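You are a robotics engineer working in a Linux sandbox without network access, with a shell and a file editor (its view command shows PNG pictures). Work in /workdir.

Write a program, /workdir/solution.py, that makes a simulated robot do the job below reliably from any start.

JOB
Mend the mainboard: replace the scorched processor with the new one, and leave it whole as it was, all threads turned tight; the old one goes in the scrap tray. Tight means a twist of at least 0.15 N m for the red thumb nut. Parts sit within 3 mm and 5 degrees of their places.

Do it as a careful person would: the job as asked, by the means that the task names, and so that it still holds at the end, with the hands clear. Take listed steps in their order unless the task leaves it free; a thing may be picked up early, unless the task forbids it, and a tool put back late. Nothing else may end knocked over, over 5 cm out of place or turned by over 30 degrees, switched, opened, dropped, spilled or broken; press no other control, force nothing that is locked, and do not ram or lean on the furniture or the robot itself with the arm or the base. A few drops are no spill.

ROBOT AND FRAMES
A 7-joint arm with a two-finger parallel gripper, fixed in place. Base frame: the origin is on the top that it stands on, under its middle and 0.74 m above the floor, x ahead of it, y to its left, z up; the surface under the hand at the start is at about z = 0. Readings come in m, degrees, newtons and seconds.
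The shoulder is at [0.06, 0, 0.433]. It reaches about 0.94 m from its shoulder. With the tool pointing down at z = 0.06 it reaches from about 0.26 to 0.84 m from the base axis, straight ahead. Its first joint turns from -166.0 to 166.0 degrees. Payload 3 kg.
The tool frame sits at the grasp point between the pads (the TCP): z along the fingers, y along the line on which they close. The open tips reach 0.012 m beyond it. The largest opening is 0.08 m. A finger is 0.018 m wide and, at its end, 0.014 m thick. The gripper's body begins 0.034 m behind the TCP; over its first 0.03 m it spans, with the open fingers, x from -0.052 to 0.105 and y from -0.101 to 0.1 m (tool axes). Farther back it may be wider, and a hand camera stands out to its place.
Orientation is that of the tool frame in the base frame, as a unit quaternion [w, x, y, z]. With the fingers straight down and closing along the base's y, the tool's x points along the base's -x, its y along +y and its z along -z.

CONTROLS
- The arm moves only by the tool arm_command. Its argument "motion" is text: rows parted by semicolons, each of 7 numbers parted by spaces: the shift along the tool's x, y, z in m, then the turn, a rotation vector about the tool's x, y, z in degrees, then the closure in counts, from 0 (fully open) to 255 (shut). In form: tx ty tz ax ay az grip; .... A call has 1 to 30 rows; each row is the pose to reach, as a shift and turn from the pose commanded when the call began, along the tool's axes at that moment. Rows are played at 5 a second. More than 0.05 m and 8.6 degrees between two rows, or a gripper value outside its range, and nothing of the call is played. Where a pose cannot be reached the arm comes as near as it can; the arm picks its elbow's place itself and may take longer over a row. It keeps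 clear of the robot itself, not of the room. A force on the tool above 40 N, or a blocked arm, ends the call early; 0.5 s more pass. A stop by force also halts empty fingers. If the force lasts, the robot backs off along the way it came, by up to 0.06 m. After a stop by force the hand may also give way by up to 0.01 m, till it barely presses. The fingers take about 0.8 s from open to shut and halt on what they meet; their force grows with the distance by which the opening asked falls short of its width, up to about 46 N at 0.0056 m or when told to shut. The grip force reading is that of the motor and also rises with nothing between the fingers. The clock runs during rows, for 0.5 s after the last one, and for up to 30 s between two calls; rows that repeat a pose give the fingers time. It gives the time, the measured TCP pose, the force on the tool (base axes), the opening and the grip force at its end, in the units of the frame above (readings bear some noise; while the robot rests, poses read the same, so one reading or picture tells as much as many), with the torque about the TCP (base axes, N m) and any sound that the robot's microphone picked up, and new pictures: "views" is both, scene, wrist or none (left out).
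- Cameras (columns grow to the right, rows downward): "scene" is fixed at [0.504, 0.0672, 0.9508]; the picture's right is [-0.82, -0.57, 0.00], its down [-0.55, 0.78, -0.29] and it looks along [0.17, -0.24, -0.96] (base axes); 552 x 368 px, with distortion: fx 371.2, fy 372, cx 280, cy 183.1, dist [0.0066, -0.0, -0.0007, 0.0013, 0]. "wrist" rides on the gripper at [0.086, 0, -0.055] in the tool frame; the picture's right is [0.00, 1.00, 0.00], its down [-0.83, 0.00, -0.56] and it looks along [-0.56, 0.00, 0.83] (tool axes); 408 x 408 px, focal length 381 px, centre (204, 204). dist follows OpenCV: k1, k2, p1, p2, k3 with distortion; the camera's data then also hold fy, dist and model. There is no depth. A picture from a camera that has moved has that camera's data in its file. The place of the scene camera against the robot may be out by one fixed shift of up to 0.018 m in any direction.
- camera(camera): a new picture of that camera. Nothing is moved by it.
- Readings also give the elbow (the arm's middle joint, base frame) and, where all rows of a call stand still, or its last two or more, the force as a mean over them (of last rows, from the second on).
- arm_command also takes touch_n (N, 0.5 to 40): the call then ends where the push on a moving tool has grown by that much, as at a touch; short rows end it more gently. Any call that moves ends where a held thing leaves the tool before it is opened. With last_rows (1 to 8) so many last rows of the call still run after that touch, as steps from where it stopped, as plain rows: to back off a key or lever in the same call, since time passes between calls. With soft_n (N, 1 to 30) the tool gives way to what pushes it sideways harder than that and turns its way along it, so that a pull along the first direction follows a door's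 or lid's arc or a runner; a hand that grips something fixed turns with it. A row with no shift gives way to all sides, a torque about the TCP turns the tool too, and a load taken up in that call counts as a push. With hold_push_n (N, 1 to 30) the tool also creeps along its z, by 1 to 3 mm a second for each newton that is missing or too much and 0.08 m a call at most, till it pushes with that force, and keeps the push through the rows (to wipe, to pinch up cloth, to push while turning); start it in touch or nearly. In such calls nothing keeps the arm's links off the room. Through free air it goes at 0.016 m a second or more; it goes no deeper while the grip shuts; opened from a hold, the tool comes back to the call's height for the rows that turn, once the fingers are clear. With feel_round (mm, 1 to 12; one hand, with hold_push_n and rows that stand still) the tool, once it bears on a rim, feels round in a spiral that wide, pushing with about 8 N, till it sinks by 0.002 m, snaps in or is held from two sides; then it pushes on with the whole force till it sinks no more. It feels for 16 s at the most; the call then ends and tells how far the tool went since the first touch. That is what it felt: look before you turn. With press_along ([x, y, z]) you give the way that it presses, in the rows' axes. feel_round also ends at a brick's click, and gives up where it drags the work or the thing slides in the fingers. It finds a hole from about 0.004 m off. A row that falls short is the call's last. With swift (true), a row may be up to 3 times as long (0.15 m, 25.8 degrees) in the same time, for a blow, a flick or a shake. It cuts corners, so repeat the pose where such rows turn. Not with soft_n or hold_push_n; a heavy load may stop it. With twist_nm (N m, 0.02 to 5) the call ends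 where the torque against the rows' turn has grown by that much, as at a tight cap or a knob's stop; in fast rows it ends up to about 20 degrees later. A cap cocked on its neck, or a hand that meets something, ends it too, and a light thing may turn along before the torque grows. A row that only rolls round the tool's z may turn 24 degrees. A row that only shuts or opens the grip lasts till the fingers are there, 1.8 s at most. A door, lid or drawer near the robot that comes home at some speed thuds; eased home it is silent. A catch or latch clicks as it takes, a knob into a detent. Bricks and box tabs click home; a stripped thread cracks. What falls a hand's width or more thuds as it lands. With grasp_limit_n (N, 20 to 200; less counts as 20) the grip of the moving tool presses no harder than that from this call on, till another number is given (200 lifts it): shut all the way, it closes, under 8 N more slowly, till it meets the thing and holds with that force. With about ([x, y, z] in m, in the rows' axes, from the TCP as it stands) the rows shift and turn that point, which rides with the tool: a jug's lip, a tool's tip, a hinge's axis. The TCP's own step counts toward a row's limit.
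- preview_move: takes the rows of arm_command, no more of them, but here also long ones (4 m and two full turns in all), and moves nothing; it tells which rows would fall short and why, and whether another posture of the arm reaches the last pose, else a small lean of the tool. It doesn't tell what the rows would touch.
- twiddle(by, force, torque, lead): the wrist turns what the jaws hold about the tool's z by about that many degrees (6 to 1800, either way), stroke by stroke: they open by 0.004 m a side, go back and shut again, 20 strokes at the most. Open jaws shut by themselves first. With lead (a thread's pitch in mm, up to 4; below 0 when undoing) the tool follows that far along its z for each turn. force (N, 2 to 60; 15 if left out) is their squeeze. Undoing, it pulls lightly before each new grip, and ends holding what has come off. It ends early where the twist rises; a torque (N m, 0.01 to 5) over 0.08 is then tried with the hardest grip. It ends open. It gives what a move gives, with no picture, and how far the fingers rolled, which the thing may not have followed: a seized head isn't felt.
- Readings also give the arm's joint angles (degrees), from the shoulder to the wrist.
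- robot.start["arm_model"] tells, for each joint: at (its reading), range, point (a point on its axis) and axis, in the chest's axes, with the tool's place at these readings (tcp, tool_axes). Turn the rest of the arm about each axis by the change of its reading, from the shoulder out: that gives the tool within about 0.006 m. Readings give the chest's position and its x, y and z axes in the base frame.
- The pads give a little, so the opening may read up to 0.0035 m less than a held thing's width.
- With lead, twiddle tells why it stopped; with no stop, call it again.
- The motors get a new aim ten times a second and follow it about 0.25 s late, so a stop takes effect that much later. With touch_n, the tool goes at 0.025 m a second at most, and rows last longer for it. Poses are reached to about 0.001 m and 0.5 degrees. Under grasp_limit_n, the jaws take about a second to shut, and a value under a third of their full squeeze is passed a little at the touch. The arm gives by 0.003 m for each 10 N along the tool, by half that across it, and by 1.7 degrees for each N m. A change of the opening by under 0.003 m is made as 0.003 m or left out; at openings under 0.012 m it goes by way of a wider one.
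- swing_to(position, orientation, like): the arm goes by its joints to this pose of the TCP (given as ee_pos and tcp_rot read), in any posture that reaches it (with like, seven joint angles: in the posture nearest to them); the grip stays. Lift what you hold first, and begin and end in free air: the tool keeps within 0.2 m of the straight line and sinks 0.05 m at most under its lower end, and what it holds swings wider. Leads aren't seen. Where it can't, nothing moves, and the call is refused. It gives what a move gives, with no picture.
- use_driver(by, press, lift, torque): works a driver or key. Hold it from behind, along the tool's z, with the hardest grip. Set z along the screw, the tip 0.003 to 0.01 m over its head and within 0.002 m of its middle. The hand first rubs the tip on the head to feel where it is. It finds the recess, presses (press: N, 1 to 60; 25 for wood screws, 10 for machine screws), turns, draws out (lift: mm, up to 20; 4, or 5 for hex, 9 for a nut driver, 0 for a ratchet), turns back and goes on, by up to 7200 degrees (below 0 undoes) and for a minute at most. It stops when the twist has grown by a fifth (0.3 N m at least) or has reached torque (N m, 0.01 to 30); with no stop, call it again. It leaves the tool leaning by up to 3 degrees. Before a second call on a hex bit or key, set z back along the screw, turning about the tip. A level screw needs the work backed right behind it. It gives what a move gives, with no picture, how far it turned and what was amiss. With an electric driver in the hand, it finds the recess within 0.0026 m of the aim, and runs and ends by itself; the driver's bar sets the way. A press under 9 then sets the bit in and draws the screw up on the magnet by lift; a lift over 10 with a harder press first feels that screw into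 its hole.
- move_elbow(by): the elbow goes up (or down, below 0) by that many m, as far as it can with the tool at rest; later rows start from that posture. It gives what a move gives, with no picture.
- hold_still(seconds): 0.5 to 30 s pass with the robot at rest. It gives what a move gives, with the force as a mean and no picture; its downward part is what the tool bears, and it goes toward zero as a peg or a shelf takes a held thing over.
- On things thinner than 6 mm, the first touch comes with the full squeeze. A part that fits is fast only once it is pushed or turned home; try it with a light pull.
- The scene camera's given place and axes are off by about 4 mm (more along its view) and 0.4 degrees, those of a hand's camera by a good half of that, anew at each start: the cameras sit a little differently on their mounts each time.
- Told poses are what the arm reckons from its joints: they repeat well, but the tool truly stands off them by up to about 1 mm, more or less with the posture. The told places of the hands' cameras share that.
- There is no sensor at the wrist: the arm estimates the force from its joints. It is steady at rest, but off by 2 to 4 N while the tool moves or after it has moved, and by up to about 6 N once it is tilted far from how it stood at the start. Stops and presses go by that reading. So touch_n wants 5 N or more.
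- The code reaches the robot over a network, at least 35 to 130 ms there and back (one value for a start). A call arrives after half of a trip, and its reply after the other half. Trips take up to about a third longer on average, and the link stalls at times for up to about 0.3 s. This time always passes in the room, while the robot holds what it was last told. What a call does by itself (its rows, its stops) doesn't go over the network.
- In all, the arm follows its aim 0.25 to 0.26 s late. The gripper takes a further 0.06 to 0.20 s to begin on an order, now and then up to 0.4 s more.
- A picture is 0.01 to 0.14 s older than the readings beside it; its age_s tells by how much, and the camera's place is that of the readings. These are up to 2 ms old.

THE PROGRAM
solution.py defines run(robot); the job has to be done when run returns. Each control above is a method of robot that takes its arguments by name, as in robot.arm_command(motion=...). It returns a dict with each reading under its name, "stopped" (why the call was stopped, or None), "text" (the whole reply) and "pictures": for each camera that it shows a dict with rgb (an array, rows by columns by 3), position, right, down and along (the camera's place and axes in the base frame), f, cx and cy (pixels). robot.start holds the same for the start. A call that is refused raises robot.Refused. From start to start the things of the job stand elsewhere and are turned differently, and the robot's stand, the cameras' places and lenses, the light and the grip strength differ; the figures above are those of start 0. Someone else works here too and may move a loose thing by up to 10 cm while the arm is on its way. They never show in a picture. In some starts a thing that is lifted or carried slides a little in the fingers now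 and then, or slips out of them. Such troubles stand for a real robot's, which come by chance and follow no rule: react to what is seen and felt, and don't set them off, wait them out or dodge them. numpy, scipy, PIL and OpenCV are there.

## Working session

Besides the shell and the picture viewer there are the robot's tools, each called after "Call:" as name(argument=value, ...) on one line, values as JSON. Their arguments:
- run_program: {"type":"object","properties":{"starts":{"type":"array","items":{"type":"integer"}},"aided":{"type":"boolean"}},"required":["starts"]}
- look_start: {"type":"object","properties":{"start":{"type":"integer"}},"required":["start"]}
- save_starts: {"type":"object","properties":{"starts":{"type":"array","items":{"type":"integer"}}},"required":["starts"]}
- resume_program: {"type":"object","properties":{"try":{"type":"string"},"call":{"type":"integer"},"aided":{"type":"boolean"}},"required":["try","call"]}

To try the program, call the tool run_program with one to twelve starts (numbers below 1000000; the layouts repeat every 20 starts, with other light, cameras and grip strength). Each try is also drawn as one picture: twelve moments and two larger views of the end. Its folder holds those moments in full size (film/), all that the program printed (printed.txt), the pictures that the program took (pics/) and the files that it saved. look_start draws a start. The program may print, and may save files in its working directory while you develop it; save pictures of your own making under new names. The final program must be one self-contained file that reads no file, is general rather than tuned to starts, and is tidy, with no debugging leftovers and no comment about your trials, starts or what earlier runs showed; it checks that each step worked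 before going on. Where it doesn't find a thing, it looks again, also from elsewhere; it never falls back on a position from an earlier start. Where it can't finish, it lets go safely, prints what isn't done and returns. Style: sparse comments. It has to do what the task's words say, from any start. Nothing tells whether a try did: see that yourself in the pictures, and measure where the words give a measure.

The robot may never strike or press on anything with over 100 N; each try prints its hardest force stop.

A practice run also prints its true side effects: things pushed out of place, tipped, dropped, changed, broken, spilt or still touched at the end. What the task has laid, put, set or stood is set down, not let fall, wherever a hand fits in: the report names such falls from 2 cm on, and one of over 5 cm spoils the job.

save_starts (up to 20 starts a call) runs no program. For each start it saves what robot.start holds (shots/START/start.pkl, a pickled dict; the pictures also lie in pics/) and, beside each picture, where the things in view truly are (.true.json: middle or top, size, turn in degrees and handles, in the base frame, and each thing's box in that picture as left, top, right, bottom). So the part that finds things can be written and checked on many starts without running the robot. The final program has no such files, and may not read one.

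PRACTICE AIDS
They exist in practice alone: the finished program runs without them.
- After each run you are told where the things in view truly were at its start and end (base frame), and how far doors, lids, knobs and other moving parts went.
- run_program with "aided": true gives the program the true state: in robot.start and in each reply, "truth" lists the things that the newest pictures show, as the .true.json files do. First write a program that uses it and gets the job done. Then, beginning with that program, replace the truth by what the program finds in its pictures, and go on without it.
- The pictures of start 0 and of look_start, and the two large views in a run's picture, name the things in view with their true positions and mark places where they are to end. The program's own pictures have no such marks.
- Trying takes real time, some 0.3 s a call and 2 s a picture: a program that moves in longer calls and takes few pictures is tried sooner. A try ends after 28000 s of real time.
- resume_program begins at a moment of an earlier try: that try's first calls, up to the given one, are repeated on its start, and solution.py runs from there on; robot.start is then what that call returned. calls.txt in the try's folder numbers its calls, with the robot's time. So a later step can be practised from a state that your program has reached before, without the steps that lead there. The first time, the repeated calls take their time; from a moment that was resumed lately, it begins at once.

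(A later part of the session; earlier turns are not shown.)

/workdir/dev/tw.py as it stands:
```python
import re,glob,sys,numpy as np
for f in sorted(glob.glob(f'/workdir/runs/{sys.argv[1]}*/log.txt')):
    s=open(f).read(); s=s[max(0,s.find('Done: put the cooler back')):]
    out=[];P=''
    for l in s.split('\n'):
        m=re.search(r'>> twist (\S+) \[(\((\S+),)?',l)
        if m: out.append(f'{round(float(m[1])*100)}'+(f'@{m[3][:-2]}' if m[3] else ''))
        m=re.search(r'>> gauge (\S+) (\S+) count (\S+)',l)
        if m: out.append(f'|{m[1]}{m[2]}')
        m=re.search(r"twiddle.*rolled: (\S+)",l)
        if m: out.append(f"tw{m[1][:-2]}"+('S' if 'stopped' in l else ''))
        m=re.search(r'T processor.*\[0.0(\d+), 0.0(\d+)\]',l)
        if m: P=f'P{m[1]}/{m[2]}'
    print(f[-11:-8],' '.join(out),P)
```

Call:
resume_program(try="024_start217", call=260, aided=true)

```text
start 217: the program ran to its end; ended at 1680 s after 240 calls; force stops 0; side effects: none; picture: runs/028_start217/film.png
truly, at the start (base frame, m): processor middle [0.725, -0.135, 0.018], turned 180.0 degrees; finned cooler middle [0.63, -0.303, 0.04], turned -180.0 degrees; red thumb nut middle [0.68, -0.303, 0.051], turned -180.0 degrees; red thumb nut middle [0.58, -0.303, 0.051], turned -180.0 degrees; scrap tray top [0.591, -0.126, 0.004], turned 121.0 degrees; scrap tray middle [0.591, -0.126, 0.011], turned 121.0 degrees; chip stand middle [0.725, -0.135, 0.008], turned 180.0 degrees; fuse rest middle [0.37, -0.19, 0.005], turned 180.0 degrees; mainboard middle [0.63, -0.295, 0.02], turned 180.0 degrees; white triac carton middle [0.835, -0.17, 0.009], turned -90.0 degrees; ring choke middle [0.3, -0.225, 0.007], turned 180.0 degrees
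truly, at the end (base frame, m): finned cooler middle [0.622, -0.301, 0.04], turned 179.0 degrees; red thumb nut middle [0.673, -0.302, 0.051], turned 167.0 degrees; red thumb nut middle [0.573, -0.301, 0.05], turned -66.0 degrees; scorched processor middle [0.592, -0.127, 0.007], turned -59.0 degrees; scrap tray top [0.592, -0.127, 0.004], turned 121.0 degrees; mainboard middle [0.623, -0.293, 0.02], turned 179.0 degrees; orange fuse carton middle [0.835, -0.3, 0.009], turned -90.0 degrees; chip stand middle [0.725, -0.135, 0.008], turned -180.0 degrees; scrap tray middle [0.592, -0.127, 0.011], turned 121.0 degrees; white triac carton middle [0.835, -0.17, 0.009], turned -90.0 degrees; leaflet middle [0.66, -0.589, 0.133], turned 180.0 degrees; blue mailer right inner wall middle [0.929, -0.209, 0.002], turned to 0.0 degrees (shut 90.0, open 0.0); blue mailer right wall top middle [0.962, -0.209, 0.002], turned to 0.0 degrees (shut 90.0, open 0.0); cartridge fuse middle [0.37, -0.213, 0.011], turned -180.0 degrees; fuse rest middle [0.37, -0.19, 0.005], turned 180.0 degrees; cartridge fuse middle [0.37, -0.169, 0.011], turned -180.0 degrees
truly, parts that move: blue mailer right inner wall turns from 90 (shut) to 0 (open) degrees: 0 at the start, 0 to 0 on the way, 0 at the end; blue mailer right wall top turns from 90 (shut) to 0 (open) degrees: 0 at the start, 0 to 0 on the way, 0 at the end; blue mailer right back ear turns from 90 (shut) to 0 (open) degrees: 0 at the start, 0 to 0 on the way, 0 at the end; blue mailer right outer wall turns from 90 (shut) to 0 (open) degrees: -0 at the start, -0 to -0 on the way, -0 at the end
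```

```bash
cd /workdir; grep -v '^$' runs/028*/printed.txt | head -20; python dev/tw.py 028
```

```text
Done: exp
Done: tighten
217 |f8 5@-23 10@-83 -14@-144 15@156 -1@95 31@36 |s205 30@-24 15@-84 |f-373 23@32 14@31 20@29 |s150 22@-136 34@173 |f-328 |s20 |f-348 tw-376 |f-365 tw-410 |f-334 tw-379 |f-332 tw-377 |f-341 tw-194S |f-314 tw-217 |f-197 tw-242 |f99 |s-10 tw-29 |s65 |f67 -3@38 16@-22 2@-66 24@-68 |s114 27@177 34@171 |f-77 22@-66 38@-66 |s46 10@168 22@167 32@167 |f-43 |s-7 
```

```bash
cd /workdir && ls && cat src/g_arm*.py
```

```text
dev
pics
runs
shots
solution.py
src
src_v1
src_v2
src_v3
src_v4
src_v5
src_v6
src_v7
start0
summ.py
# ---------------------------------------------------------------- the arm

class Mishap(Exception):
    """A step went wrong, and may be tried again."""


class Stuck(Exception):
    """The job cannot go on."""


class Arm:
    """The robot's controls, by way of poses in the base frame.

    The tool follows its aim in jerks of almost a millimetre, so moves start from the
    aim, which is kept as a running mean of the readings.
    """

    def __init__(self, robot):
        self.robot, self.reading = robot, robot.start
        self.aim, self.aim_readings = self.pose, 1
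        self.camera = self.pose.inv() @ View(robot.start['pictures']['wrist']).told
        self.mount = np.zeros(6)
        self.closure = self.counts(self.width)
        self.held_width, self.knocks = None, 0

    @staticmethod
    def counts(width):
        return int(np.clip(round(255 * (1 - width / 80)), 0, 255))

    @property
    def pose(self):
        w, x, y, z = self.reading['tcp_rot']
        return Pose(np.array(self.reading['ee_pos']) / MM, Rotation.from_quat([x, y, z, w]).as_matrix())

    @property
    def width(self):
        return self.reading['width'] / MM

    @property
    def yaw(self):
        """The hand's yaw, counted on past a half turn as the wrist joint is."""
        rough = bearing(self.aim.p) - self.reading['joint angles'][6]
        return rough + wrap(self.aim.yaw - rough)

    def view(self, camera='wrist'):
        picture = self.robot.camera(camera=camera)['pictures'][camera]
        return View(picture, self.mount, self.camera, self.width) if camera == 'wrist' else View(picture)

    def update_aim(self, end):
        if self.reading['stopped']:
            way = unit(end.p - self.aim.p)
            end = end.shifted(way * ((self.pose.p - end.p) @ way))
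        error = end.step_to(self.pose)
        self.aim_readings = 1 if np.abs(error).max() > 2.5 else min(self.aim_readings + 1, 6)
        self.aim = end.nudged(error / self.aim_readings)

    def play(self, path, **options):
        rows = (self.aim.step_to(pose) * [MM, MM, MM, 1, 1, 1] for pose in path)
        motion = '; '.join(' '.join(f'{v:.5f}' for v in row) + f' {self.closure}' for row in rows)
        self.reading = self.robot.arm_command(motion=motion, **options)
        self.update_aim(path[-1])
        stopped = self.reading['stopped']
        if self.held_width and self.width < self.held_width - 4:
            self.held_width = None
            raise Mishap('the part slipped out of the fingers')
        if 'out of reach' in self.reading['text']:
            raise Mishap('a pose was out of reach')
        if stopped and 'touch_n' not in options:
            self.knocks += 1
            raise Stuck('the arm keeps meeting something') if self.knocks > 2 else Mishap(stopped)
        return stopped

    def follow(self, path, **options):
        """Lead the tool through these poses; tell whether a touch ended it."""
        return any(self.play(path[first:first + 22], **options) for first in range(0, len(path), 22))

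    def route(self, target, stride):
        """A straight way to a pose, turning the way that the wrist has room for."""
        turn = wrap(target.yaw - self.yaw)
        if abs(turn) > 5:
            turn = bearing(target.p) + WRIST_MIDDLE + wrist_turn(target.p, target.yaw) - self.yaw
        return straight(self.aim, target, stride, turn)

    def go(self, target, stride=40.0, **options):
        return self.follow(self.route(target, stride), **options)

    def rise(self, by, stride=20.0, **options):
        return self.go(self.aim.raised(by), stride, **options)

    def raise_elbow(self):
        """Turns of the hand let the elbow sink to one side, from where it may swing round."""
        if abs(self.reading['joint angles'][2]) > 20:
            self.reading = self.robot.move_elbow(by=0.2)

    def untangle(self):
        if abs(self.reading['joint angles'][2]) > 75:
            self.go(self.aim.at_height(300))
            self.reading = self.robot.swing_to(position=self.reading['ee_pos'],
                                               orientation=self.reading['tcp_rot'],
                                               like=[bearing(self.aim.p), 20, 0, 120, 0, 40, -45])
            self.aim, self.aim_readings = self.pose, 1

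    def feel(self, target, beyond=0.0):
        """Feel the way straight to a pose; tell how far short of it a touch ended it, if one did."""
        way, touch = unit(target.p - self.aim.p), None
        if (target.p - self.aim.p) @ way > 16 and self.go(target.shifted(-13 * way), 4, touch_n=7):
            touch = (target.p - self.pose.p) @ way
        for _ in range(5):
            if not self.go(target.shifted(beyond * way), 1, touch_n=5):
                return None
            earlier, touch = touch, (target.p - self.pose.p) @ way
            if touch < 0.7 or (earlier is not None and earlier - touch < 0.5):
                break
        return touch

    def jaws(self, width):
        self.held_width = None
        if self.closure != self.counts(width) or abs(self.width - width) > 3:
            self.closure = self.counts(width)
            self.play([self.aim])

    def grasp(self, squeeze):
        self.closure = 255
        self.play([self.aim], grasp_limit_n=squeeze)
        self.held_width = self.width if self.width > 2 else None

    def twiddle(self, angle, lead):
        """Turn a nut along its thread; tell why that ended early, and how far the fingers rolled."""
        options = dict(lead=lead, force=20, torque=0.08) if angle > 0 else dict(lead=-lead, force=25)
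        self.held_width = None
        self.reading = self.robot.twiddle(by=float(angle), **options)
        self.aim, self.aim_readings = self.pose, 1
        self.closure = 255 if self.reading['gripper_force'] > 5 else self.counts(self.width)
        return self.reading['stopped'], self.reading['fingers rolled']

    def wring(self, opening):
        """One clockwise stroke with the hardest grip; tell the twist that letting go releases."""
        self.grasp(200)
        self.play([self.aim.turned(angle) for angle in (12, 24, 36, 46, 52, 56, 60)])
        wound = self.reading['torque'][2]
        self.jaws(opening)
        twist = wound - self.reading['torque'][2]
        self.play([self.aim.turned(angle) for angle in (-20, -40, -60)])
        return twist
```

```bash
cd /workdir && cat src/i_job*.py
```

```text
# ---------------------------------------------------------------- the job

LEAD, TIGHT = 0.8, 0.15
WHOLE_THREAD, SNUG = 6 * 360, 45  # degrees that a nut has left to turn
PITCH_RANGE = (-28, 54)


def fallen(part, pose):
    return part.model is NUT and pose.tilt > 25


def ways_to_hold(part):
    """Poses of the tool in a part's frame; some only serve to get it out of a tight spot."""
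    pose, hold = part.pose, part.hold
    if pose.tilt > (170 if part.model is NUT else 90):
        for turn in range(0, 360, max(part.model.period, 30)):
            yield Way(flat((0, 0, part.model.top - 12), turn), hold, 0)
    elif fallen(part, pose):
        head, middle = pose([NUT_HEAD, (0, 0, ENDWISE_HOLD.height)])
        for turn, pitch, roll in product((0, 180), range(-20, 41, 10), range(-12, 13, 6)):
            tool = hand(head, bearing(pose.p - head) + turn, pitch) @ Pose((0, 0, -6))
            yield Way(flat((0, 0, 0), roll) @ pose.inv() @ tool, hold, 0.1 * abs(pitch) + 0.4 * abs(roll))
        for turn, pitch in product((-90, 90), range(-45, 46, 15)) if abs(pose.tilt - 90) < 15 else ():
            tool = hand(middle, bearing(pose.p - head) + turn, pitch) @ Pose((0, 0, -6))
            yield Way(pose.inv() @ tool, ENDWISE_HOLD, 30 + 0.05 * abs(pitch))
    else:
        for rank, turn in enumerate(hold.turns):
            yield Way(hand((0, 0, hold.height), turn), hold, 0.15 * rank)
        if part.model is not NUT and part.astray:
            for turn, pitch, slide in product(range(0, 360, 90), range(-15, 46, 15), range(-16, 17, 4)):
                tool = flat((0, 0, hold.height), turn) @ hand((slide, 0, 0), 0, pitch)
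                yield Way(tool, hold, 40 + abs(slide) + 0.3 * abs(pitch))


def likeness(tool, other):
    """1 for the same grip, falling to 0 as place, closing line and slant differ."""
    closing, slant = np.linalg.norm(np.cross(tool.R.T[1:], other.R.T[1:]), axis=1)
    return np.exp(-(np.linalg.norm(tool.p - other.p) / 12) ** 2 - (closing / 0.5) ** 2 - (slant / 0.8) ** 2)


class Job(Bench):
    def __init__(self, arm):
        super().__init__(arm)
        self.spots, self.tight_heights, self.to_turn, self.failed_grips = {}, {}, {}, []

    def plan_parking(self, part):
        """Look for bare bench for a part, leaving room for the cooler."""
        self.ground = Ground(next(self.wide_views(self.board.pose.p)), self.board.pose)
        if part is not self.cooler and self.cooler.mounted:
            self.choose_spot(self.cooler)
        self.spots[part] = self.choose_spot(part)

    def choose_spot(self, part, skew=0):
        studs = [self.board.pose(nut.seat.p) for nut in self.nuts if part in self.nuts and nut is not part]
        spot = self.ground.spot(part, flat(self.board.pose(part.seat.p), self.board.pose.yaw), studs, skew)
        if spot is None:
            raise Stuck(f'there is no room on the bench for the {part.name}')
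        self.ground.claim(part, spot)
        return spot

    def way_to_hold(self, part, destination=None):
        """The way that leaves room for the hand, and for the wrist both here and at the destination."""
        def cost(way):
            tool = part.pose @ way.tool
            points = tool(underside(way.hold.opening))
            crowding = sum(max(0, (skyline(obstacles, points, margin) - points[:, 2]).max()) for margin in (1, 4))
            strain = max(abs(wrist_turn(at.p, (at @ way.tool).yaw)) for at in (part.pose, destination or part.pose))
            stretch = apart(tool(WRIST), 0)
            return (5 * (max(strain, WRIST_PLAY) + max(stretch, FARTHEST) + round(crowding)) + way.drawback
                    + self.ground.danger(points) + sum(150 * likeness(tool, failed) for failed in self.failed_grips))

        obstacles = self.obstacles(part)
        return min(ways_to_hold(part), key=cost)

    def close_on(self, part, tool, hold):
        """Bring the open fingers down round a part."""
        self.arm.jaws(hold.opening)
        above = tool @ Pose((0, 0, -50))
        if abs(wrap(above.yaw - self.arm.yaw)) > 5 or apart(above.p, self.arm.aim.p) > 4:
            self.travel(above)
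        else:
            self.arm.go(above, 10)
        touch = self.arm.feel(tool)
        if touch is not None and touch > hold.slack:
            self.arm.go(above, 10)
            raise Mishap(f'the hand met something beside the {part.name}')
        if touch is not None:
            self.arm.rise(0.4)

    def take(self, part, hold):
        self.arm.grasp(hold.squeeze)
        if not hold.widths[0] < self.arm.width < hold.widths[1]:
            self.arm.jaws(hold.opening)
            raise Mishap(f'the fingers did not get the {part.name}')
        self.load, self.grip = part, self.arm.pose.inv() @ part.pose
        self.grip.p[1] -= self.grip((0, 0, hold.height))[1]
        was_mounted, part.mounted, start = part.mounted, False, self.arm.aim
        if self.arm.rise(15, 2.5, touch_n=12):
            self.arm.go(start, 2.5, touch_n=12)
            self.release()
            part.mounted = was_mounted
            raise Mishap(f'the {part.name} does not come free')

    def pick(self, part, destination=None):
        def tool():
            return self.way_to_hold(part, destination).tool

        self.arm.jaws(part.hold.opening)
        if part.mounted:
            self.seated(part, self.over_board((part.seat @ tool()).raised(55)))
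        if not part.mounted:
            self.locate(part, lambda pose: (pose @ tool()).yaw)
        if part is self.new and part.pose.tilt > 90:
            raise Stuck(f'the {part.name} lies face down')
        way = self.way_to_hold(part, destination)
        self.failed_grips.append(part.pose @ way.tool)
        part.astray = not part.mounted
        self.close_on(part, part.pose @ way.tool, way.hold)
        self.take(part, way.hold)
        self.failed_grips.clear()
        part.astray = False

    def get_hold_of(self, part, destination=None):
        """Have a part in the fingers, and a nut upright there."""
        for _ in range(4):
            if self.load is not part:
                self.park()
                self.pick(part, destination)
            if not fallen(part, hand((0, 0, 0)) @ self.grip):
                return
            self.stand_up(part)
        raise Stuck(f'the {part.name} could not be stood up')

    def crosswise(self, turn):
        """The hand's turn against the board: this one, or the opposite where the wrist needs it."""
        return handy_yaw(self.board.pose.p, self.board.pose.yaw + turn) - self.board.pose.yaw

    def stand_up(self, nut):
        """Stand a fallen nut on the cooler, where the hand has room to lean."""
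        self.seated(self.cooler, self.over_board(hand((0, 0, 110), self.crosswise(90))))
        top, yaw = self.cooler.pose(COOLER.middle), self.board.pose.yaw + self.crosswise(90)
        middle = np.mean(PITCH_RANGE)
        pitch = middle + wrap(np.degrees(np.arctan2(self.grip.R[0, 2], -self.grip.R[2, 2])) - middle)
        if self.arm.width > ENDWISE_HOLD.widths[0] - 3:
            yaw, nut.lost = self.board.pose.yaw + self.crosswise(0), True
        elif not PITCH_RANGE[0] < pitch < PITCH_RANGE[1]:
            self.take_anew(nut, flat(top, yaw), pitch)
        self.set_down(self.resting(top, yaw))
        self.release()

    def take_anew(self, nut, top, pitch):
        """Lay a nut along the fins and swing the fingers round its head; at that pitch it would stand."""
        lean, regrip = (-NUT_LEAN, PITCH_RANGE[0]) if pitch > 0 else (NUT_LEAN, PITCH_RANGE[1])
        lying = top.raised(9.1) @ Pose(R=rot('y', lean)) @ self.upright((0, 0, -14), 0)
        rim = flat(lying((0, 0, NUT.top)), top.yaw).at_height(top.p[2])
        shortfall = np.clip(pitch + lean, *PITCH_RANGE) - (pitch + lean)
        self.set_down(rim @ Pose(R=rot('y', shortfall)) @ rim.inv() @ lying)
        self.release(opening=26, lift=0)
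        nut.pose, head = lying, lying(NUT_HEAD) + (0, 0, 2.5)
        swing = straight(Pose(head, self.arm.aim.R), hand(head, top.yaw, regrip), 10)
        self.arm.follow([pose @ Pose((0, 0, -4)) for pose in swing], touch_n=10)
        self.take(nut, NUT_HOLD)

    def upright(self, point, yaw):
        """The load's pose when it stands at that point with the hand at that yaw."""
        return flat(point, yaw - self.grip.inv().yaw)

    def resting(self, point, yaw):
        """Upright if the hand can lean so far; else the load rests there the way it is held."""
        held = hand((0, 0, 0), yaw) @ self.grip
        if held.tilt < PITCH_RANGE[1] + 6:
            return self.upright(point, yaw)
        hull = held(self.load.model.hull)
        return held.shifted(point - np.r_[hull.mean(0)[:2], hull[:, 2].min()])

    def set_down(self, place):
        """Lower the load till it is felt to rest on a surface."""
        self.travel((place @ self.grip.inv()).raised(max(43 - place.p[2], 25)))
        self.watch_load(self.arm.view())
        tool = place @ self.grip.inv()
        hover = tool.at_height(self.arm.aim.p[2])
        self.arm.go(hover)
        touch = self.arm.feel(tool, beyond=8)
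        if touch is None or touch > 10:
            self.arm.go(hover)
            raise Mishap(f'the {self.load.name} found no footing where it was to be set down')
        self.load.pose = Pose(self.pose_of(self.load).p, place.R).at_height(place.p[2])

    def release(self, opening=None, lift=35):
        part, self.load = self.load, None
        self.arm.jaws(opening or max(part.hold.opening, self.arm.width + 8))
        if lift:
            self.arm.rise(lift, 10)

    def park(self):
        part = self.load
        if not part:
            return
        if apart(self.ground.centre, self.board.pose.p) > 15:
            self.plan_parking(part)
        skew = 90 * round(self.skew() / 90)
        if skew or part not in self.spots:
            self.spots[part] = self.choose_spot(part, skew)
        try:
            self.set_down(self.resting(self.spots[part].p, self.spots[part].yaw + skew))
        except Mishap:
            if self.arm.held_width:
                self.ground.give_up(part)
                del self.spots[part]
            raise
        self.release()

    def skew(self):
        """By how much the hand is turned from a grip with which the load can go on the board."""
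        board = self.board.pose
        skews = [wrap(self.grip.inv().yaw - turn) for turn in self.load.hold.turns
                 if abs(wrist_turn(board.p, board.yaw + turn)) < WRIST_PLAY + 10]
        return 0 if self.load.model is NUT else min(skews, key=abs)

    def held_squarely(self):
        way = self.grip.inv()
        return way.tilt > 172 and abs(self.skew()) < 20 and apart(way.p, 0) < 3

    def insert(self, seat, entry):
        """Lower the load into its seat on the board; it begins to enter that much higher."""
        part = self.load
        for shift in (0, 0, 0.7, -0.7, 1.4, -1.4):
            if not self.held_squarely():
                break
            self.watch_load(self.over_board((seat @ self.grip.inv()).raised(entry + 24)))
            tool = self.board.pose @ seat @ self.grip.inv()
            tool = tool.shifted(rot('z', tool.yaw) @ (shift, 0, 0))
            self.arm.go(tool.raised(entry + 10), 5)
            touch = self.arm.feel(tool, beyond=5)
            if touch is not None and touch < 2:
                part.pose, part.mounted = self.board.pose @ seat, True
                return self.release()
            self.arm.rise(12, 3)
        self.park()
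        raise Mishap(f'the {part.name} needs a new grip')

    def confirm_seated(self, part):
        if not self.seated(part, self.over_board(part.seat @ hand((0, 0, 75), self.crosswise(-90)))):
            raise Mishap(f'the {part.name} does not sit right')

    def gauge(self, nut):
        """Look at a nut on its stud; tell how many degrees it is short of where it first sat."""
        self.arm.jaws(NUT_HOLD.opening)
        view = self.over_board(hand(nut.seat.raised(90).p, bearing(nut.pose.p) + 30 - self.board.pose.yaw))
        match = best(track([view], NUT, self.board.pose @ nut.seat.raised(up), (0.1, 0.1, 3, 0, 0, 0),
                           self.boxes(nut), 6) for up in (0, 3, 6))
        if match.score < LIKELY:
            nut.mounted, nut.lost = False, True
            raise Mishap(f'the {nut.name} is not on its stud')
        height = match.pose.p[2] - self.board.pose.p[2]
        nut.pose = self.board.pose @ nut.seat.at_height(height)
        return 360 * (height - self.tight_heights.setdefault(nut, height)) / LEAD

    def engage(self, nut, shift=(0, 0, 0)):
        """Bring the open fingers round the head of a nut that has just been gauged."""
        tool = hand(nut.pose.raised(32.5).p + shift, bearing(nut.pose.p) + 30)
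        self.close_on(nut, tool.at_height(max(tool.p[2], self.board.pose.p[2] + 68.3)), NUT_HOLD)

    def remove_nut(self, nut):
        if nut not in self.spots:
            self.plan_parking(nut)
        for _ in range(8):
            if not nut.mounted:
                break
            self.gauge(nut)
            self.engage(nut)
            hang = self.arm.pose.p[2] - nut.pose.p[2]
            self.arm.twiddle(-1800, LEAD)
            if self.arm.closure == 255 and self.arm.pose.p[2] - hang > NUT_PERCH:
                nut.pose = flat(self.arm.pose.raised(-hang).p, self.arm.yaw)
                self.take(nut, NUT_HOLD)
        else:
            raise Stuck(f'the {nut.name} does not come off')
        self.get_hold_of(nut)
        self.park()

    def remove_cooler(self):
        if self.cooler.mounted:
            self.plan_parking(self.cooler)
        self.get_hold_of(self.cooler)
        self.park()

    def over_tray(self, pose):
        return handy_yaw(pose.p, wrap(pose.yaw + 90, 180))

    def in_tray(self):
        self.locate(self.tray, self.over_tray)
        if self.old.mounted or self.load is self.old:
            return False
        self.locate(self.old, lambda pose: self.over_tray(self.tray.pose))
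        hull = (self.tray.pose.inv() @ self.old.pose)(CHIP.hull)
        return (np.abs(hull[:, :2]) < (44, 36.5)).all() and hull[:, 2].min() < TRAY_FLOOR + 4

    def scrap_old(self):
        for _ in range(3):
            if self.in_tray():
                return
            self.get_hold_of(self.old)
            self.locate(self.tray, self.over_tray)
            floor = self.tray.pose.raised(TRAY_FLOOR)
            self.set_down(self.resting(floor.p, self.over_tray(floor)))
            self.release()
        raise Mishap('the scorched processor does not lie in the tray')

    def fit(self, part, entry):
        if not part.mounted:
            self.get_hold_of(part, self.board.pose)
            self.insert(part.seat, entry)
        self.confirm_seated(part)

    def fit_nut(self, nut):
        if not nut.mounted:
            self.get_hold_of(nut)
            if not self.cooler.mounted:
                self.fit(self.cooler, 12)
                self.get_hold_of(nut)
            turn = bearing(self.board.pose.p) + 30 - self.board.pose.yaw
            self.to_turn[nut] = WHOLE_THREAD
            self.insert(self.upright(nut.seat.at_height(NUT_PERCH).p, turn), 5)
        self.run_down(nut)

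    def run_down(self, nut):
        """Turn a nut till it is snug, so that tightening the other one cannot cock the cooler.

        The count of turns is finer than the picture, which overrules it only when they disagree.
        Each grip drags the board a little, so it is aimed toward where the board belongs.
        """
        for tries in range(8):
            miscount = self.gauge(nut) - self.to_turn[nut]
            self.to_turn[nut] += miscount if abs(miscount) > 170 else 0.15 * miscount
            angle = self.to_turn[nut] - SNUG
            if abs(angle) < 25:
                return
            if tries == 2 and angle > WHOLE_THREAD - 360:
                nut.mounted = False
                raise Mishap(f'the {nut.name} does not catch its thread')
            creep = self.board.pose(nut.seat.p) - self.home(nut.seat.p)
            self.engage(nut, (0, 0, 4) - np.clip(2 * creep, -1, 1))
            stopped, rolled = self.arm.twiddle(min(angle, 1800), LEAD)
            self.to_turn[nut] -= rolled
            if stopped and abs(rolled) < 30 and angle < 360:
                return
        raise Stuck(f'the {nut.name} does not run down its stud')

    def nip_up(self, nut):
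        """Turn a nut on; tell whether the wrist felt the full twist in two strokes."""
        self.to_turn[nut] = self.gauge(nut)
        if self.to_turn[nut] > 360:
            self.run_down(nut)
            return False
        self.engage(nut)
        firm = 0
        for _ in range(6):
            firm += self.arm.wring(NUT_HOLD.opening - 7) >= TIGHT
            if firm == 2:
                return True
        return False

    def nip_up_both(self):
        """Take the nuts in turn till each has been found tight twice."""
        found = dict.fromkeys(self.nuts, 0)
        for nut in self.nuts * 6:
            if not nut.mounted:
                self.fit_nut(nut)
            if found[nut] < 2:
                found[nut] += self.nip_up(nut)
        if min(found.values()) < 2:
            raise Stuck('the full twist was not felt at both nuts')

    def tighten(self):
        """Nuts that end deeper than they first sat have drawn the cooler down askew, and are eased off."""
        for again in (False, True, True):
            for nut in self.nuts if again else ():
                self.run_down(nut)
            self.nip_up_both()
            self.to_turn = {nut: self.gauge(nut) for nut in self.nuts}
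            if sum(self.to_turn.values()) > -210:
                return
        raise Stuck('the nuts are tight, but sit deeper than they did')

    def inspect(self):
        self.scrap_old()
        self.confirm_seated(self.cooler)

    def steps(self):
        first, second = self.nuts
        return [('find the mainboard', self.survey),
                ('take off the first nut', lambda: self.remove_nut(first)),
                ('take off the second nut', lambda: self.remove_nut(second)),
                ('lift off the cooler', self.remove_cooler),
                ('put the scorched processor in the scrap tray', self.scrap_old),
                ('seat the new processor', lambda: self.fit(self.new, 5.5)),
                ('put the cooler back', lambda: self.fit(self.cooler, 12)),
                ('screw on the first nut', lambda: self.fit_nut(first)),
                ('screw on the second nut', lambda: self.fit_nut(second)),
                ('tighten both nuts', self.tighten),
                ('look the work over', self.inspect)]

    def recover(self):
        """Take note of a lost load, and get the arm ready to go on."""
        if self.load and not self.arm.held_width:
            part, self.load = self.load, None
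            part.pose, part.lost = self.arm.pose @ self.grip, True
        if not self.load and self.arm.closure == 255:
            self.arm.jaws(max(self.arm.width + 8, NUT_HOLD.opening))
        self.arm.untangle()

    def attempt(self, step, tries=12):
        for _ in range(tries):
            try:
                self.recover()
                return step()
            except (Mishap, self.arm.robot.Refused) as mishap:
                print('Mishap:', mishap)
        raise Stuck('it went wrong too often')

    def let_go(self):
        """Lower whatever is still held till it rests on something, and open the fingers."""
        if self.load:
            self.arm.feel(self.arm.aim.at_height(10))
            self.release()

    def clear_hand(self):
        self.arm.rise(max(250 - self.arm.aim.p[2], 10))

    def withdraw(self):
        for action in (self.park, self.let_go, self.clear_hand):
            with suppress(Stuck):
                self.attempt(action, tries=2)


def run(robot):
    job = Job(Arm(robot))
    steps = job.steps()
    try:
        while steps:
            job.attempt(steps[0][1])
            print('Done:', steps.pop(0)[0])
    except (Stuck, ValueError, cv2.error) as reason:
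        print(f'Stopped: {reason}. Not done:', '; '.join(name for name, _ in steps))
    finally:
        job.withdraw()
```

```bash
cd /workdir && ls runs | tail -5; cat dev/x_mode2.py; cat runs/028_start217/printed.txt | tail -30; grep -n -i "twiddle\|gauge" runs/028_start217/log.txt | cut -c1-400 | tail -70; cat dev/tw.py; cat dev/build.sh; cat src/z_dev.py
```

```text
024_start239
025_start217
026_start217
027_start217
028_start217

_ST={'mount': [1.3442413696879134, 1.5403019644453804, 0.8861975078907468, -0.22089384396939096, 0.16878742042389044, -0.03919179289120457], 'closure': 140, 'parts': {'cooler': [['P', [630.0279779294057, -301.284237543948, 26.692381588380865], [[0.9999834703322905, 0.005749701052114911, 0.0], [-0.005749701052114912, 0.9999834703322903, 0.0], [0.0, 0.0, 0.999999999999999]]], True], 'scorched processor': [['P', [592.8225694354783, -127.10926358701907, 3.992315835739062], [[-0.5109884393447897, -0.859587584168115, 0.0], [0.859587584168115, -0.5109884393447897, 0.0], [0.0, 0.0, 1.0]]], False], 'new processor': [['P', [630.0279779294057, -301.284237543948, 21.692381588380865], [[0.9999834703322906, 0.005749701052114911, 0.0], [-0.0057497010521149125, 0.9999834703322903, 0.0], [0.0, 0.0, 0.999999999999999]]], True], 'first nut': [['P', [580.0288044127913, -300.99675249134225, 31.432213970247766], [[0.9999834703322905, 0.005749701052114912, 0.0], [-0.005749701052114912, 0.9999834703322904, 0.0], [0.0, 0.0, 0.9999999999999994]]], True], 'second nut': [['P', [680.0271514460202, -301.57172259655374, 32.11766220488314], [[0.9999834703322906, 0.0057497010521149125, 0.0], [-0.0057497010521149125, 0.9999834703322906, 0.0], [0.0, 0.0, 0.9999999999999999]]], True], 'mainboard': [['P', [630.0279779294057, -301.284237543948, -0.007618411619101654], [[0.9999834703322906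, 0.0057497010521149125, 0.0], [-0.0057497010521149125, 0.9999834703322906, -0.0], [-0.0, 0.0, 0.9999999999999999]]], False], 'scrap tray': [['P', [593.0335321088274, -127.24342416624157, -0.0076678294092689635], [[-0.5095798523684785, -0.8604233690806634, 0.0], [0.8604233690806634, -0.5095798523684785, 0.0], [0.0, 0.0, 1.0]]], False]}}
def _restore(self):
    self.arm.mount=np.array(_ST['mount'])
    for p in self.parts+[self.board,self.tray]:
        f,m=_ST['parts'][p.name]; p.pose=Pose(f[1],np.array(f[2])); p.mounted=m
    self.home=self.board.pose
def _exp(self):
    _restore(self); A,B=self.nuts; z=self.board.pose.p[2]
    self.tight_heights={A:31.42-z,B:31.62-z}; self.to_turn={A:20,B:219}
Job.steps = lambda self: [('exp', lambda: _exp(self)),('tighten',self.tighten)]
def _setup(spy):
    spy.start=dict(spy.start,pictures=spy.r.camera(camera='wrist')['pictures']); spy.n+=1






























161:   >> gauge f -334 count 45
165:115 t1356 tighten>twiddle {'by': -378.893928394187, 'lead': -0.8, 'force': 25} [ 577.6 -303.4   70.1] y20.7 tl0.5 F[-0.5, 0.3, 0.5] Tz-0.1 w33.8/0.1 q3,7 3,-46 fingers rolled: -379.0 | strokes: 5
166:116 t1357 tighten>gauge>jaws  [ 577.6 -303.4   70. ] y20.7 tl0.5 F[-0.5, 0.3, 0.5] Tz-0.11 w36.7/0.0 q3,7 3,-46 
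167:117 t1359 tighten>gauge>over_board>travel  [ 579.1 -301.   121.2] y2.4 tl0.2 F[0.0, 0.4, 1.0] Tz-0.15 w36.7/0.1 q3,7 1,-32 
168:118 PIC wrist tighten>gauge>over_board>view
174:      fit gauge NUT 0.88/96 [ 578.99 -302.75   30.68] y0.90 tl0.0 d [ 0.   -0.03 -4.01  0.    0.    0.  ] *1/3 first 0.87
175:   >> gauge f -332 count 45
179:122 t1409 tighten>twiddle {'by': -377.4271589129411, 'lead': -0.8, 'force': 25} [ 576.9 -302.9   69.6] y18.8 tl0.3 F[-0.3, 1.4, 0.1] Tz-0.17 w33.8/0.1 q3,7 3,-45 fingers rolled: -377.0 | strokes: 5
180:123 t1410 tighten>gauge>jaws  [ 576.9 -302.9   69.6] y18.8 tl0.3 F[-0.3, 1.5, 0.0] Tz-0.17 w36.7/0.0 q3,7 3,-45 
181:124 t1413 tighten>gauge>over_board>travel  [ 579.  -302.3  121.5] y2.6 tl0.2 F[-0.8, 0.8, 0.1] Tz-0.23 w36.7/0.0 q3,7 0,-32 
182:125 PIC wrist tighten>gauge>over_board>view
187:      fit gauge NUT 0.81/95 [ 578.89 -302.3    30.66] y0.92 tl0.0 d [ 0.02 -0.   -4.03  0.   -0.    0.  ] *1/3 first 0.79
188:   >> gauge f -341 count 45
192:129 t1462 tighten>twiddle {'by': -385.51575063899674, 'lead': -0.8, 'force': 25} [ 576.8 -304.1   70.7] y32.2 tl0.2 F[-1.0, -0.3, 1.0] Tz-0.14 w33.5/0.1 q3,7 5,-56 fingers rolled: -194.0 | strokes: 6 | stopped: it turns too hard, or the strokes slip, at about 0.52 N m
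193:130 t1464 tighten>gauge>jaws  [ 576.8 -304.1   70.7] y32.2 tl0.2 F[-1.0, -0.3, 1.0] Tz-0.14 w36.5/0.0 q3,7 5,-56 
194:131 t1466 tighten>gauge>over_board>travel  [ 578.9 -302.3  122. ] y2.7 tl0.1 F[0.5, 1.1, 0.9] Tz-0.11 w36.5/0.0 q3,7 1,-32 
195:132 PIC wrist tighten>gauge>over_board>view
201:      fit gauge NUT 0.88/94 [ 576.29 -304.89   30.72] y2.15 tl0.0 d [ 0.01  0.05 -3.97  0.   -0.    0.  ] *1/3 first 0.87
202:   >> gauge f -314 count -147
206:136 t1504 tighten>twiddle {'by': -216.64441400638555, 'lead': -0.8, 'force': 25} [ 576.  -305.4   69.4] y39.5 tl0.3 F[0.3, 0.9, 0.6] Tz-0.02 w33.7/0.0 q3,7 7,-62 fingers rolled: -217.0 | strokes: 4
207:137 t1505 tighten>gauge>jaws  [ 576.  -305.4   69.3] y39.5 tl0.3 F[0.3, 0.9, 0.7] Tz-0.01 w36.7/0.0 q3,7 7,-62 
208:138 t1508 tighten>gauge>over_board>travel  [ 576.6 -304.7  121.8] y2.2 tl0.3 F[-0.7, 1.0, -0.2] Tz-0.35 w36.7/0.1 q3,7 1,-32 
209:139 PIC wrist tighten>gauge>over_board>view
215:      fit gauge NUT 0.87/95 [ 576.41 -305.22   30.98] y2.57 tl0.0 d [ 0.01  0.02 -0.71  0.   -0.    0.  ] *0/3 first 0.87
216:   >> gauge f -197 count 45
220:143 t1544 tighten>twiddle {'by': -241.79143413416804, 'lead': -0.8, 'force': 25} [ 576.3 -303.8   68.6] y-175.6 tl0.3 F[-0.8, 1.0, 0.9] Tz-0.2 w34.0/0.2 q3,7 31,-184 fingers rolled: -242.0 | strokes: 5
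221:144 t1546 tighten>gauge>jaws  [ 576.3 -303.8   68.6] y-175.6 tl0.3 F[-0.7, 1.0, 1.0] Tz-0.19 w37.1/0.0 q3,7 31,-184 
222:145 t1551 tighten>gauge>over_board>travel  [ 576.1 -305.3  115. ] y26.2 tl0.2 F[-1.3, -0.1, 0.6] Tz-0.33 w37.1/0.1 q3,7 6,-51 
223:146 t1552 tighten>gauge>over_board>travel  [ 576.7 -305.5  122.3] y2.3 tl0.3 F[-0.2, 1.8, 0.5] Tz-0.23 w37.1/0.1 q3,7 2,-32 
224:147 PIC wrist tighten>gauge>over_board>view
230:      fit gauge NUT 0.87/95 [ 575.96 -303.64   31.64] y2.00 tl0.0 d [ 0.01 -0.05 -0.05  0.    0.    0.  ] *0/3 first 0.87
231:   >> gauge f 99 count 45
232:148 t1555 tighten>gauge>over_board>travel  [ 675.9 -299.5  121.8] y6.1 tl0.2 F[1.1, 0.7, 1.0] Tz-0.16 w37.1/0.1 q3,7 3,-30 
233:149 PIC wrist tighten>gauge>over_board>view
235:      fit gauge NUT 0.90/95 [ 675.74 -300.05   31.6 ] y1.98 tl0.0 d [-0.04  0.04 -3.09 -0.   -0.   -0.  ] *1/3 first 0.89
236:   >> gauge s -10 count 20
240:153 t1568 tighten>twiddle {'by': -29.132379524571892, 'lead': -0.8, 'force': 25} [ 677.2 -301.    68.5] y35.4 tl0.5 F[-0.4, 1.5, 1.1] Tz-0.14 w33.1/0.0 q3,7 8,-55 fingers rolled: -29.0 | strokes: 1
241:154 t1569 tighten>gauge>jaws  [ 677.2 -301.    68.5] y35.4 tl0.5 F[-0.5, 1.4, 1.0] Tz-0.15 w36.2/0.0 q3,7 8,-55 
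242:155 t1572 tighten>gauge>over_board>travel  [ 675.  -299.9  121.6] y5.8 tl0.3 F[-0.1, 0.3, -0.1] Tz-0.29 w36.2/0.0 q3,7 3,-30 
243:156 PIC wrist tighten>gauge>over_board>view
247:      fit gauge NUT 0.88/95 [ 676.3  -300.2    31.76] y1.80 tl0.0 d [-0.04  0.03  0.07  0.   -0.   -0.  ] *0/3 first 0.88
248:   >> gauge s 65 count 45
249:157 t1574 tighten>nip_up_both>nip_up>gauge>over_board>travel  [ 575.9 -302.9  121.1] y2.3 tl0.4 F[0.6, 1.3, 0.7] Tz-0.18 w36.2/0.0 q3,7 2,-31 
250:158 PIC wrist tighten>nip_up_both>nip_up>gauge>over_board>view
253:      fit gauge NUT 0.87/96 [ 576.18 -303.66   31.57] y1.89 tl0.0 d [ 0.   -0.   -0.12  0.    0.    0.  ] *0/3 first 0.87
254:   >> gauge f 67 count 53
278:182 t1604 tighten>nip_up_both>nip_up>gauge>jaws  [ 576.  -303.5   68. ] y2.1 tl0.2 F[1.0, 0.7, 0.2] Tz-0.2 w36.0/0.1 q3,7 1,-31 
279:183 t1606 tighten>nip_up_both>nip_up>gauge>over_board>travel  [ 675.8 -300.1  122.2] y6.0 tl0.2 F[1.0, 0.0, 1.0] Tz-0.23 w36.0/0.0 q3,7 2,-31 
280:184 PIC wrist tighten>nip_up_both>nip_up>gauge>over_board>view
285:      fit gauge NUT 0.87/96 [ 673.79 -301.49   31.87] y-0.11 tl0.0 d [-0.04  0.05  0.18 -0.   -0.   -0.  ] *0/3 first 0.87
286:   >> gauge s 114 count 48
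300:198 t1625 tighten>nip_up_both>nip_up>gauge>jaws  [ 674.3 -301.3   68.2] y6.0 tl0.4 F[0.4, 1.0, 0.7] Tz-0.2 w36.0/0.0 q3,7 1,-30 
301:199 t1628 tighten>nip_up_both>nip_up>gauge>over_board>travel  [ 573.5 -301.2  121.6] y2.3 tl0.0 F[0.3, 0.7, 1.2] Tz-0.17 w36.0/0.0 q3,7 1,-32 
302:200 PIC wrist tighten>nip_up_both>nip_up>gauge>over_board>view
308:      fit gauge NUT 0.79/95 [ 573.68 -301.34   31.25] y0.14 tl0.0 d [ 0.01 -0.02 -0.44  0.    0.    0.  ] *0/3 first 0.79
309:   >> gauge f -77 count 67
323:214 t1646 tighten>nip_up_both>nip_up>gauge>jaws  [ 573.7 -300.4   68.4] y1.8 tl0.2 F[-0.6, 1.3, 1.2] Tz-0.06 w36.0/0.0 q3,7 0,-31 
324:215 t1648 tighten>nip_up_both>nip_up>gauge>over_board>travel  [ 673.7 -300.8  121.4] y5.5 tl0.3 F[-0.2, 0.1, 0.1] Tz-0.23 w36.0/0.1 q3,7 2,-31 
325:216 PIC wrist tighten>nip_up_both>nip_up>gauge>over_board>view
329:      fit gauge NUT 0.87/96 [ 673.13 -301.29   31.72] y-0.66 tl0.0 d [-0.04 -0.    0.03  0.   -0.   -0.  ] *0/3 first 0.87
330:   >> gauge s 46 count 114
349:235 t1673 tighten>gauge>jaws  [ 673.4 -301.8   68.4] y5.7 tl0.1 F[0.0, 1.5, 0.0] Tz-0.05 w36.0/0.1 q3,7 1,-31 
350:236 t1675 tighten>gauge>over_board>travel  [ 572.9 -299.4  121.5] y2.2 tl0.3 F[-0.8, 0.9, 1.4] Tz-0.19 w36.0/0.0 q3,7 1,-32 
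351:237 PIC wrist tighten>gauge>over_board>view
355:      fit gauge NUT 0.83/95 [ 573.53 -300.25   31.32] y-0.75 tl0.0 d [ 0.01 -0.06 -3.37  0.    0.    0.  ] *1/3 first 0.82
356:   >> gauge f -43 count -77
357:238 t1678 tighten>gauge>over_board>travel  [ 673.8 -301.2  121.3] y5.5 tl0.0 F[-0.6, 0.5, 0.1] Tz-0.18 w36.0/0.1 q3,7 1,-31 
358:239 PIC wrist tighten>gauge>over_board>view
360:      fit gauge NUT 0.88/96 [ 673.36 -301.39   31.61] y-0.82 tl0.0 d [-0.05  0.03 -6.09  0.   -0.   -0.  ] *2/3 first 0.87
361:   >> gauge s -7 count 46
import re,glob,sys,numpy as np
for f in sorted(glob.glob(f'/workdir/runs/{sys.argv[1]}*/log.txt')):
    s=open(f).read(); s=s[max(0,s.find('Done: put the cooler back')):]
    out=[];P=''
    for l in s.split('\n'):
        m=re.search(r'>> twist (\S+) \[(\((\S+),)?',l)
        if m: out.append(f'{round(float(m[1])*100)}'+(f'@{m[3][:-2]}' if m[3] else ''))
        m=re.search(r'>> gauge (\S+) (\S+) count (\S+)',l)
        if m: out.append(f'|{m[1]}{m[2]}')
        m=re.search(r"twiddle.*rolled: (\S+)",l)
        if m: out.append(f"tw{m[1][:-2]}"+('S' if 'stopped' in l else ''))
        m=re.search(r'T processor.*\[0.0(\d+), 0.0(\d+)\]',l)
        if m: P=f'P{m[1]}/{m[2]}'
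    print(f[-11:-8],' '.join(out),P)
cd /workdir; cat src/[a-e]_*.py > dev/V.py; cat src/[a-y]_*.py > dev/S.py
if [ "$1" = dev ]; then cat dev/S.py src/z_dev.py $2 $3 > solution.py; fi
if [ "$1" = final ]; then cp dev/S.py solution.py; fi
python -c "import ast;ast.parse(open('/workdir/solution.py').read())"


# ================================================================ DEV ONLY
import sys as _sys, pickle as _pickle, traceback as _tb, json as _json
np.set_printoptions(suppress=True, precision=2, linewidth=200)
_NAMES = ('processor', 'finned cooler', 'red thumb nut', 'scorched processor', 'mainboard', 'scrap tray', 'chip stand')
_LOG = open('log.txt', 'w')
_print = print
def print(*a): _print(*a); _print('##', *a, file=_LOG, flush=True)
def _log(*a): _print(*a, file=_LOG, flush=True)
def _where():
    return '>'.join(f.name for f in _tb.extract_stack() if f.filename == _where.__code__.co_filename and not f.name.startswith(('_', '<', 'run', 'attempt', 'play', 'follow', 'go')))
class _Spy:
    def __init__(s, r):
        s.r = r; s.start = r.start; s.Refused = r.Refused; s.n = 0; s.seen = {}; s.views = {}; s.last = r.start; s.hook = None
    def __getattr__(s, name):
        def _call(**k):
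            r = getattr(s.r, name)(**k); s.n += 1
            if name == 'camera':
                _log(s.n, 'PIC', k['camera'], _where())
                s.views[s.n] = dict(cam=(_J[0].arm.camera.p.tolist(), _J[0].arm.camera.R.tolist()), p=s.last['ee_pos'], q=s.last['tcp_rot'], w=s.last['width'], where=_where(), truth=r.get('truth'), mount=list(_J[0].arm.mount))
                for t in r.get('truth') or []:
                    if t['name'] in _NAMES and 'centre' in t:
                        key = (t['name'], tuple(t['centre']), t['tilt'], tuple(t['foot_top_z']), round(t['yaw']) % 360)
                        if key not in s.seen:
                            s.seen[key] = 1; _log('      T', t['name'], np.round(np.array(t['centre']) * 1e3), t['yaw'], t['tilt'], t['foot_top_z'])
                return r
            s.last = r
            q = r['tcp_rot']; P = Pose(np.array(r['ee_pos']) * 1e3, Rotation.from_quat([q[1], q[2], q[3], q[0]]).as_matrix())
            extra = ' | '.join(l[:150] for l in r['text'].split('\n') if not l.startswith(('chest', 'elbow', 'truth', 'time', 'ee_pos', 'tcp_rot', 'force:', 'torque', 'width', 'gripper_f', 'joint', 'mean force')))
            o = {a: b for a, b in k.items() if a != 'motion'}
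            _log(s.n, f"t{r['time']:.0f}", _where(), o or '', np.round(P.p, 1), f"y{P.yaw:.1f} tl{180 - P.tilt:.1f} F{r['force']} Tz{r['torque'][2]} w{r['width'] * 1e3:.1f}/{r['gripper_force']} q3,7 {r['joint angles'][2]:.0f},{r['joint angles'][6]:.0f}", extra.replace('the force on the tool changed by as much as was asked; the commanded pose', 'TOUCH')[:260])
            if s.hook: s.hook(s, r)
            return s.last
        return _call
_track = track
def track(views, model, guess, freedom, boxes=(), reach=12, frame=None):
    m = _track(views, model, guess, freedom, boxes, reach, frame)
    name = {id(v): k for k, v in globals().items() if k in ('BOARD', 'NUT', 'CHIP', 'COOLER', 'TRAY')}[id(model)]
    caller = _sys._getframe(1).f_code.co_name
    names = [x.name for x in _tb.extract_stack()][:-1]
    caller = [n for n in names if not n.startswith('<') and n not in ('best', 'fit', 'hunt')][-1]
    f = frame or guess
    text = ' '.join(map(str, ('      fit', caller, name, f'{m.score:.2f}/{m.fits[-1].expected}', np.round(m.pose.p, 2), f'y{m.pose.yaw:.2f} tl{m.pose.tilt:.1f}', 'd', f.step_to(m.pose @ guess.inv() @ f))))
    if caller == 'watch_load': text += f' grip {(f.inv() @ m.pose).p}'
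    m.fits[0].text = text
    if not {'best', 'hunt', 'watch_load'} & set(names) and (m.score > 0.45 or caller != 'search'): _log(text)
    return m
_best = best
def best(ms):
    ms = list(ms); m = _best(ms)
    if m.score > 0.45 or 'fit search' not in m.fits[0].text: _log(m.fits[0].text, f'*{[x is m for x in ms].index(True)}/{len(ms)} first {ms[0].score:.2f}')
    return m
_wring = Arm.wring
def _wring2(self, *a):
    t = _wring(self, *a); T = self.robot.r.camera(camera='wrist').get('truth') if self.robot.start.get('truth') else None; self.robot.n += T is not None
    if T is not None: self.robot.views[self.robot.n] = dict(where='skip')
    _log(f'   >> twist {t:.2f}', [(x['yaw'], x['foot_top_z'][0]) for x in T or [] if x['name'] == 'red thumb nut' and apart(np.array(x['centre']) * 1e3, self.aim.p) < 10]); return t
Arm.wring = _wring2
_gauge = Job.gauge
def _gauge2(self, nut):
    g = _gauge(self, nut); _log(f'   >> gauge {nut.name[0]} {g:.0f} count {self.to_turn.get(nut, 0):.0f}'); return g
Job.gauge = _gauge2
_J = []
_init = Job.__init__
def _init2(self, arm):
    _init(self, arm); _J.append(self)
Job.__init__ = _init2
_attempt = Job.attempt
_STATES = {}
def _attempt2(self, step, **k):
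    robot = self.arm.robot; self.arm.robot = None; reading = self.arm.reading; self.arm.reading = None
    def _flat(o):
        if isinstance(o, Pose): return ('P', o.p.tolist(), o.R.tolist())
        return o
    _STATES[robot.n] = dict(mount=list(self.arm.mount), closure=self.arm.closure, parts={p.name: (_flat(p.pose), bool(p.mounted)) for p in self.parts + [self.board, self.tray]})
    self.arm.robot = robot; self.arm.reading = reading
    _log('==== STEP', len(_STATES) - 1, 'at call', robot.n)
    return _attempt(self, step, **k)
Job.attempt = _attempt2
_run = run
def run(robot):
    spy = _Spy(robot)
    try:
        if '_setup' in globals(): _setup(spy)
        _run(spy)
    except Exception:
        _log(_tb.format_exc()); _print(_tb.format_exc())
    finally:
        _print('\n' * 3000)
        _json.dump(spy.views, open('views.json', 'w')); _json.dump(_STATES, open('states.json', 'w'))
```

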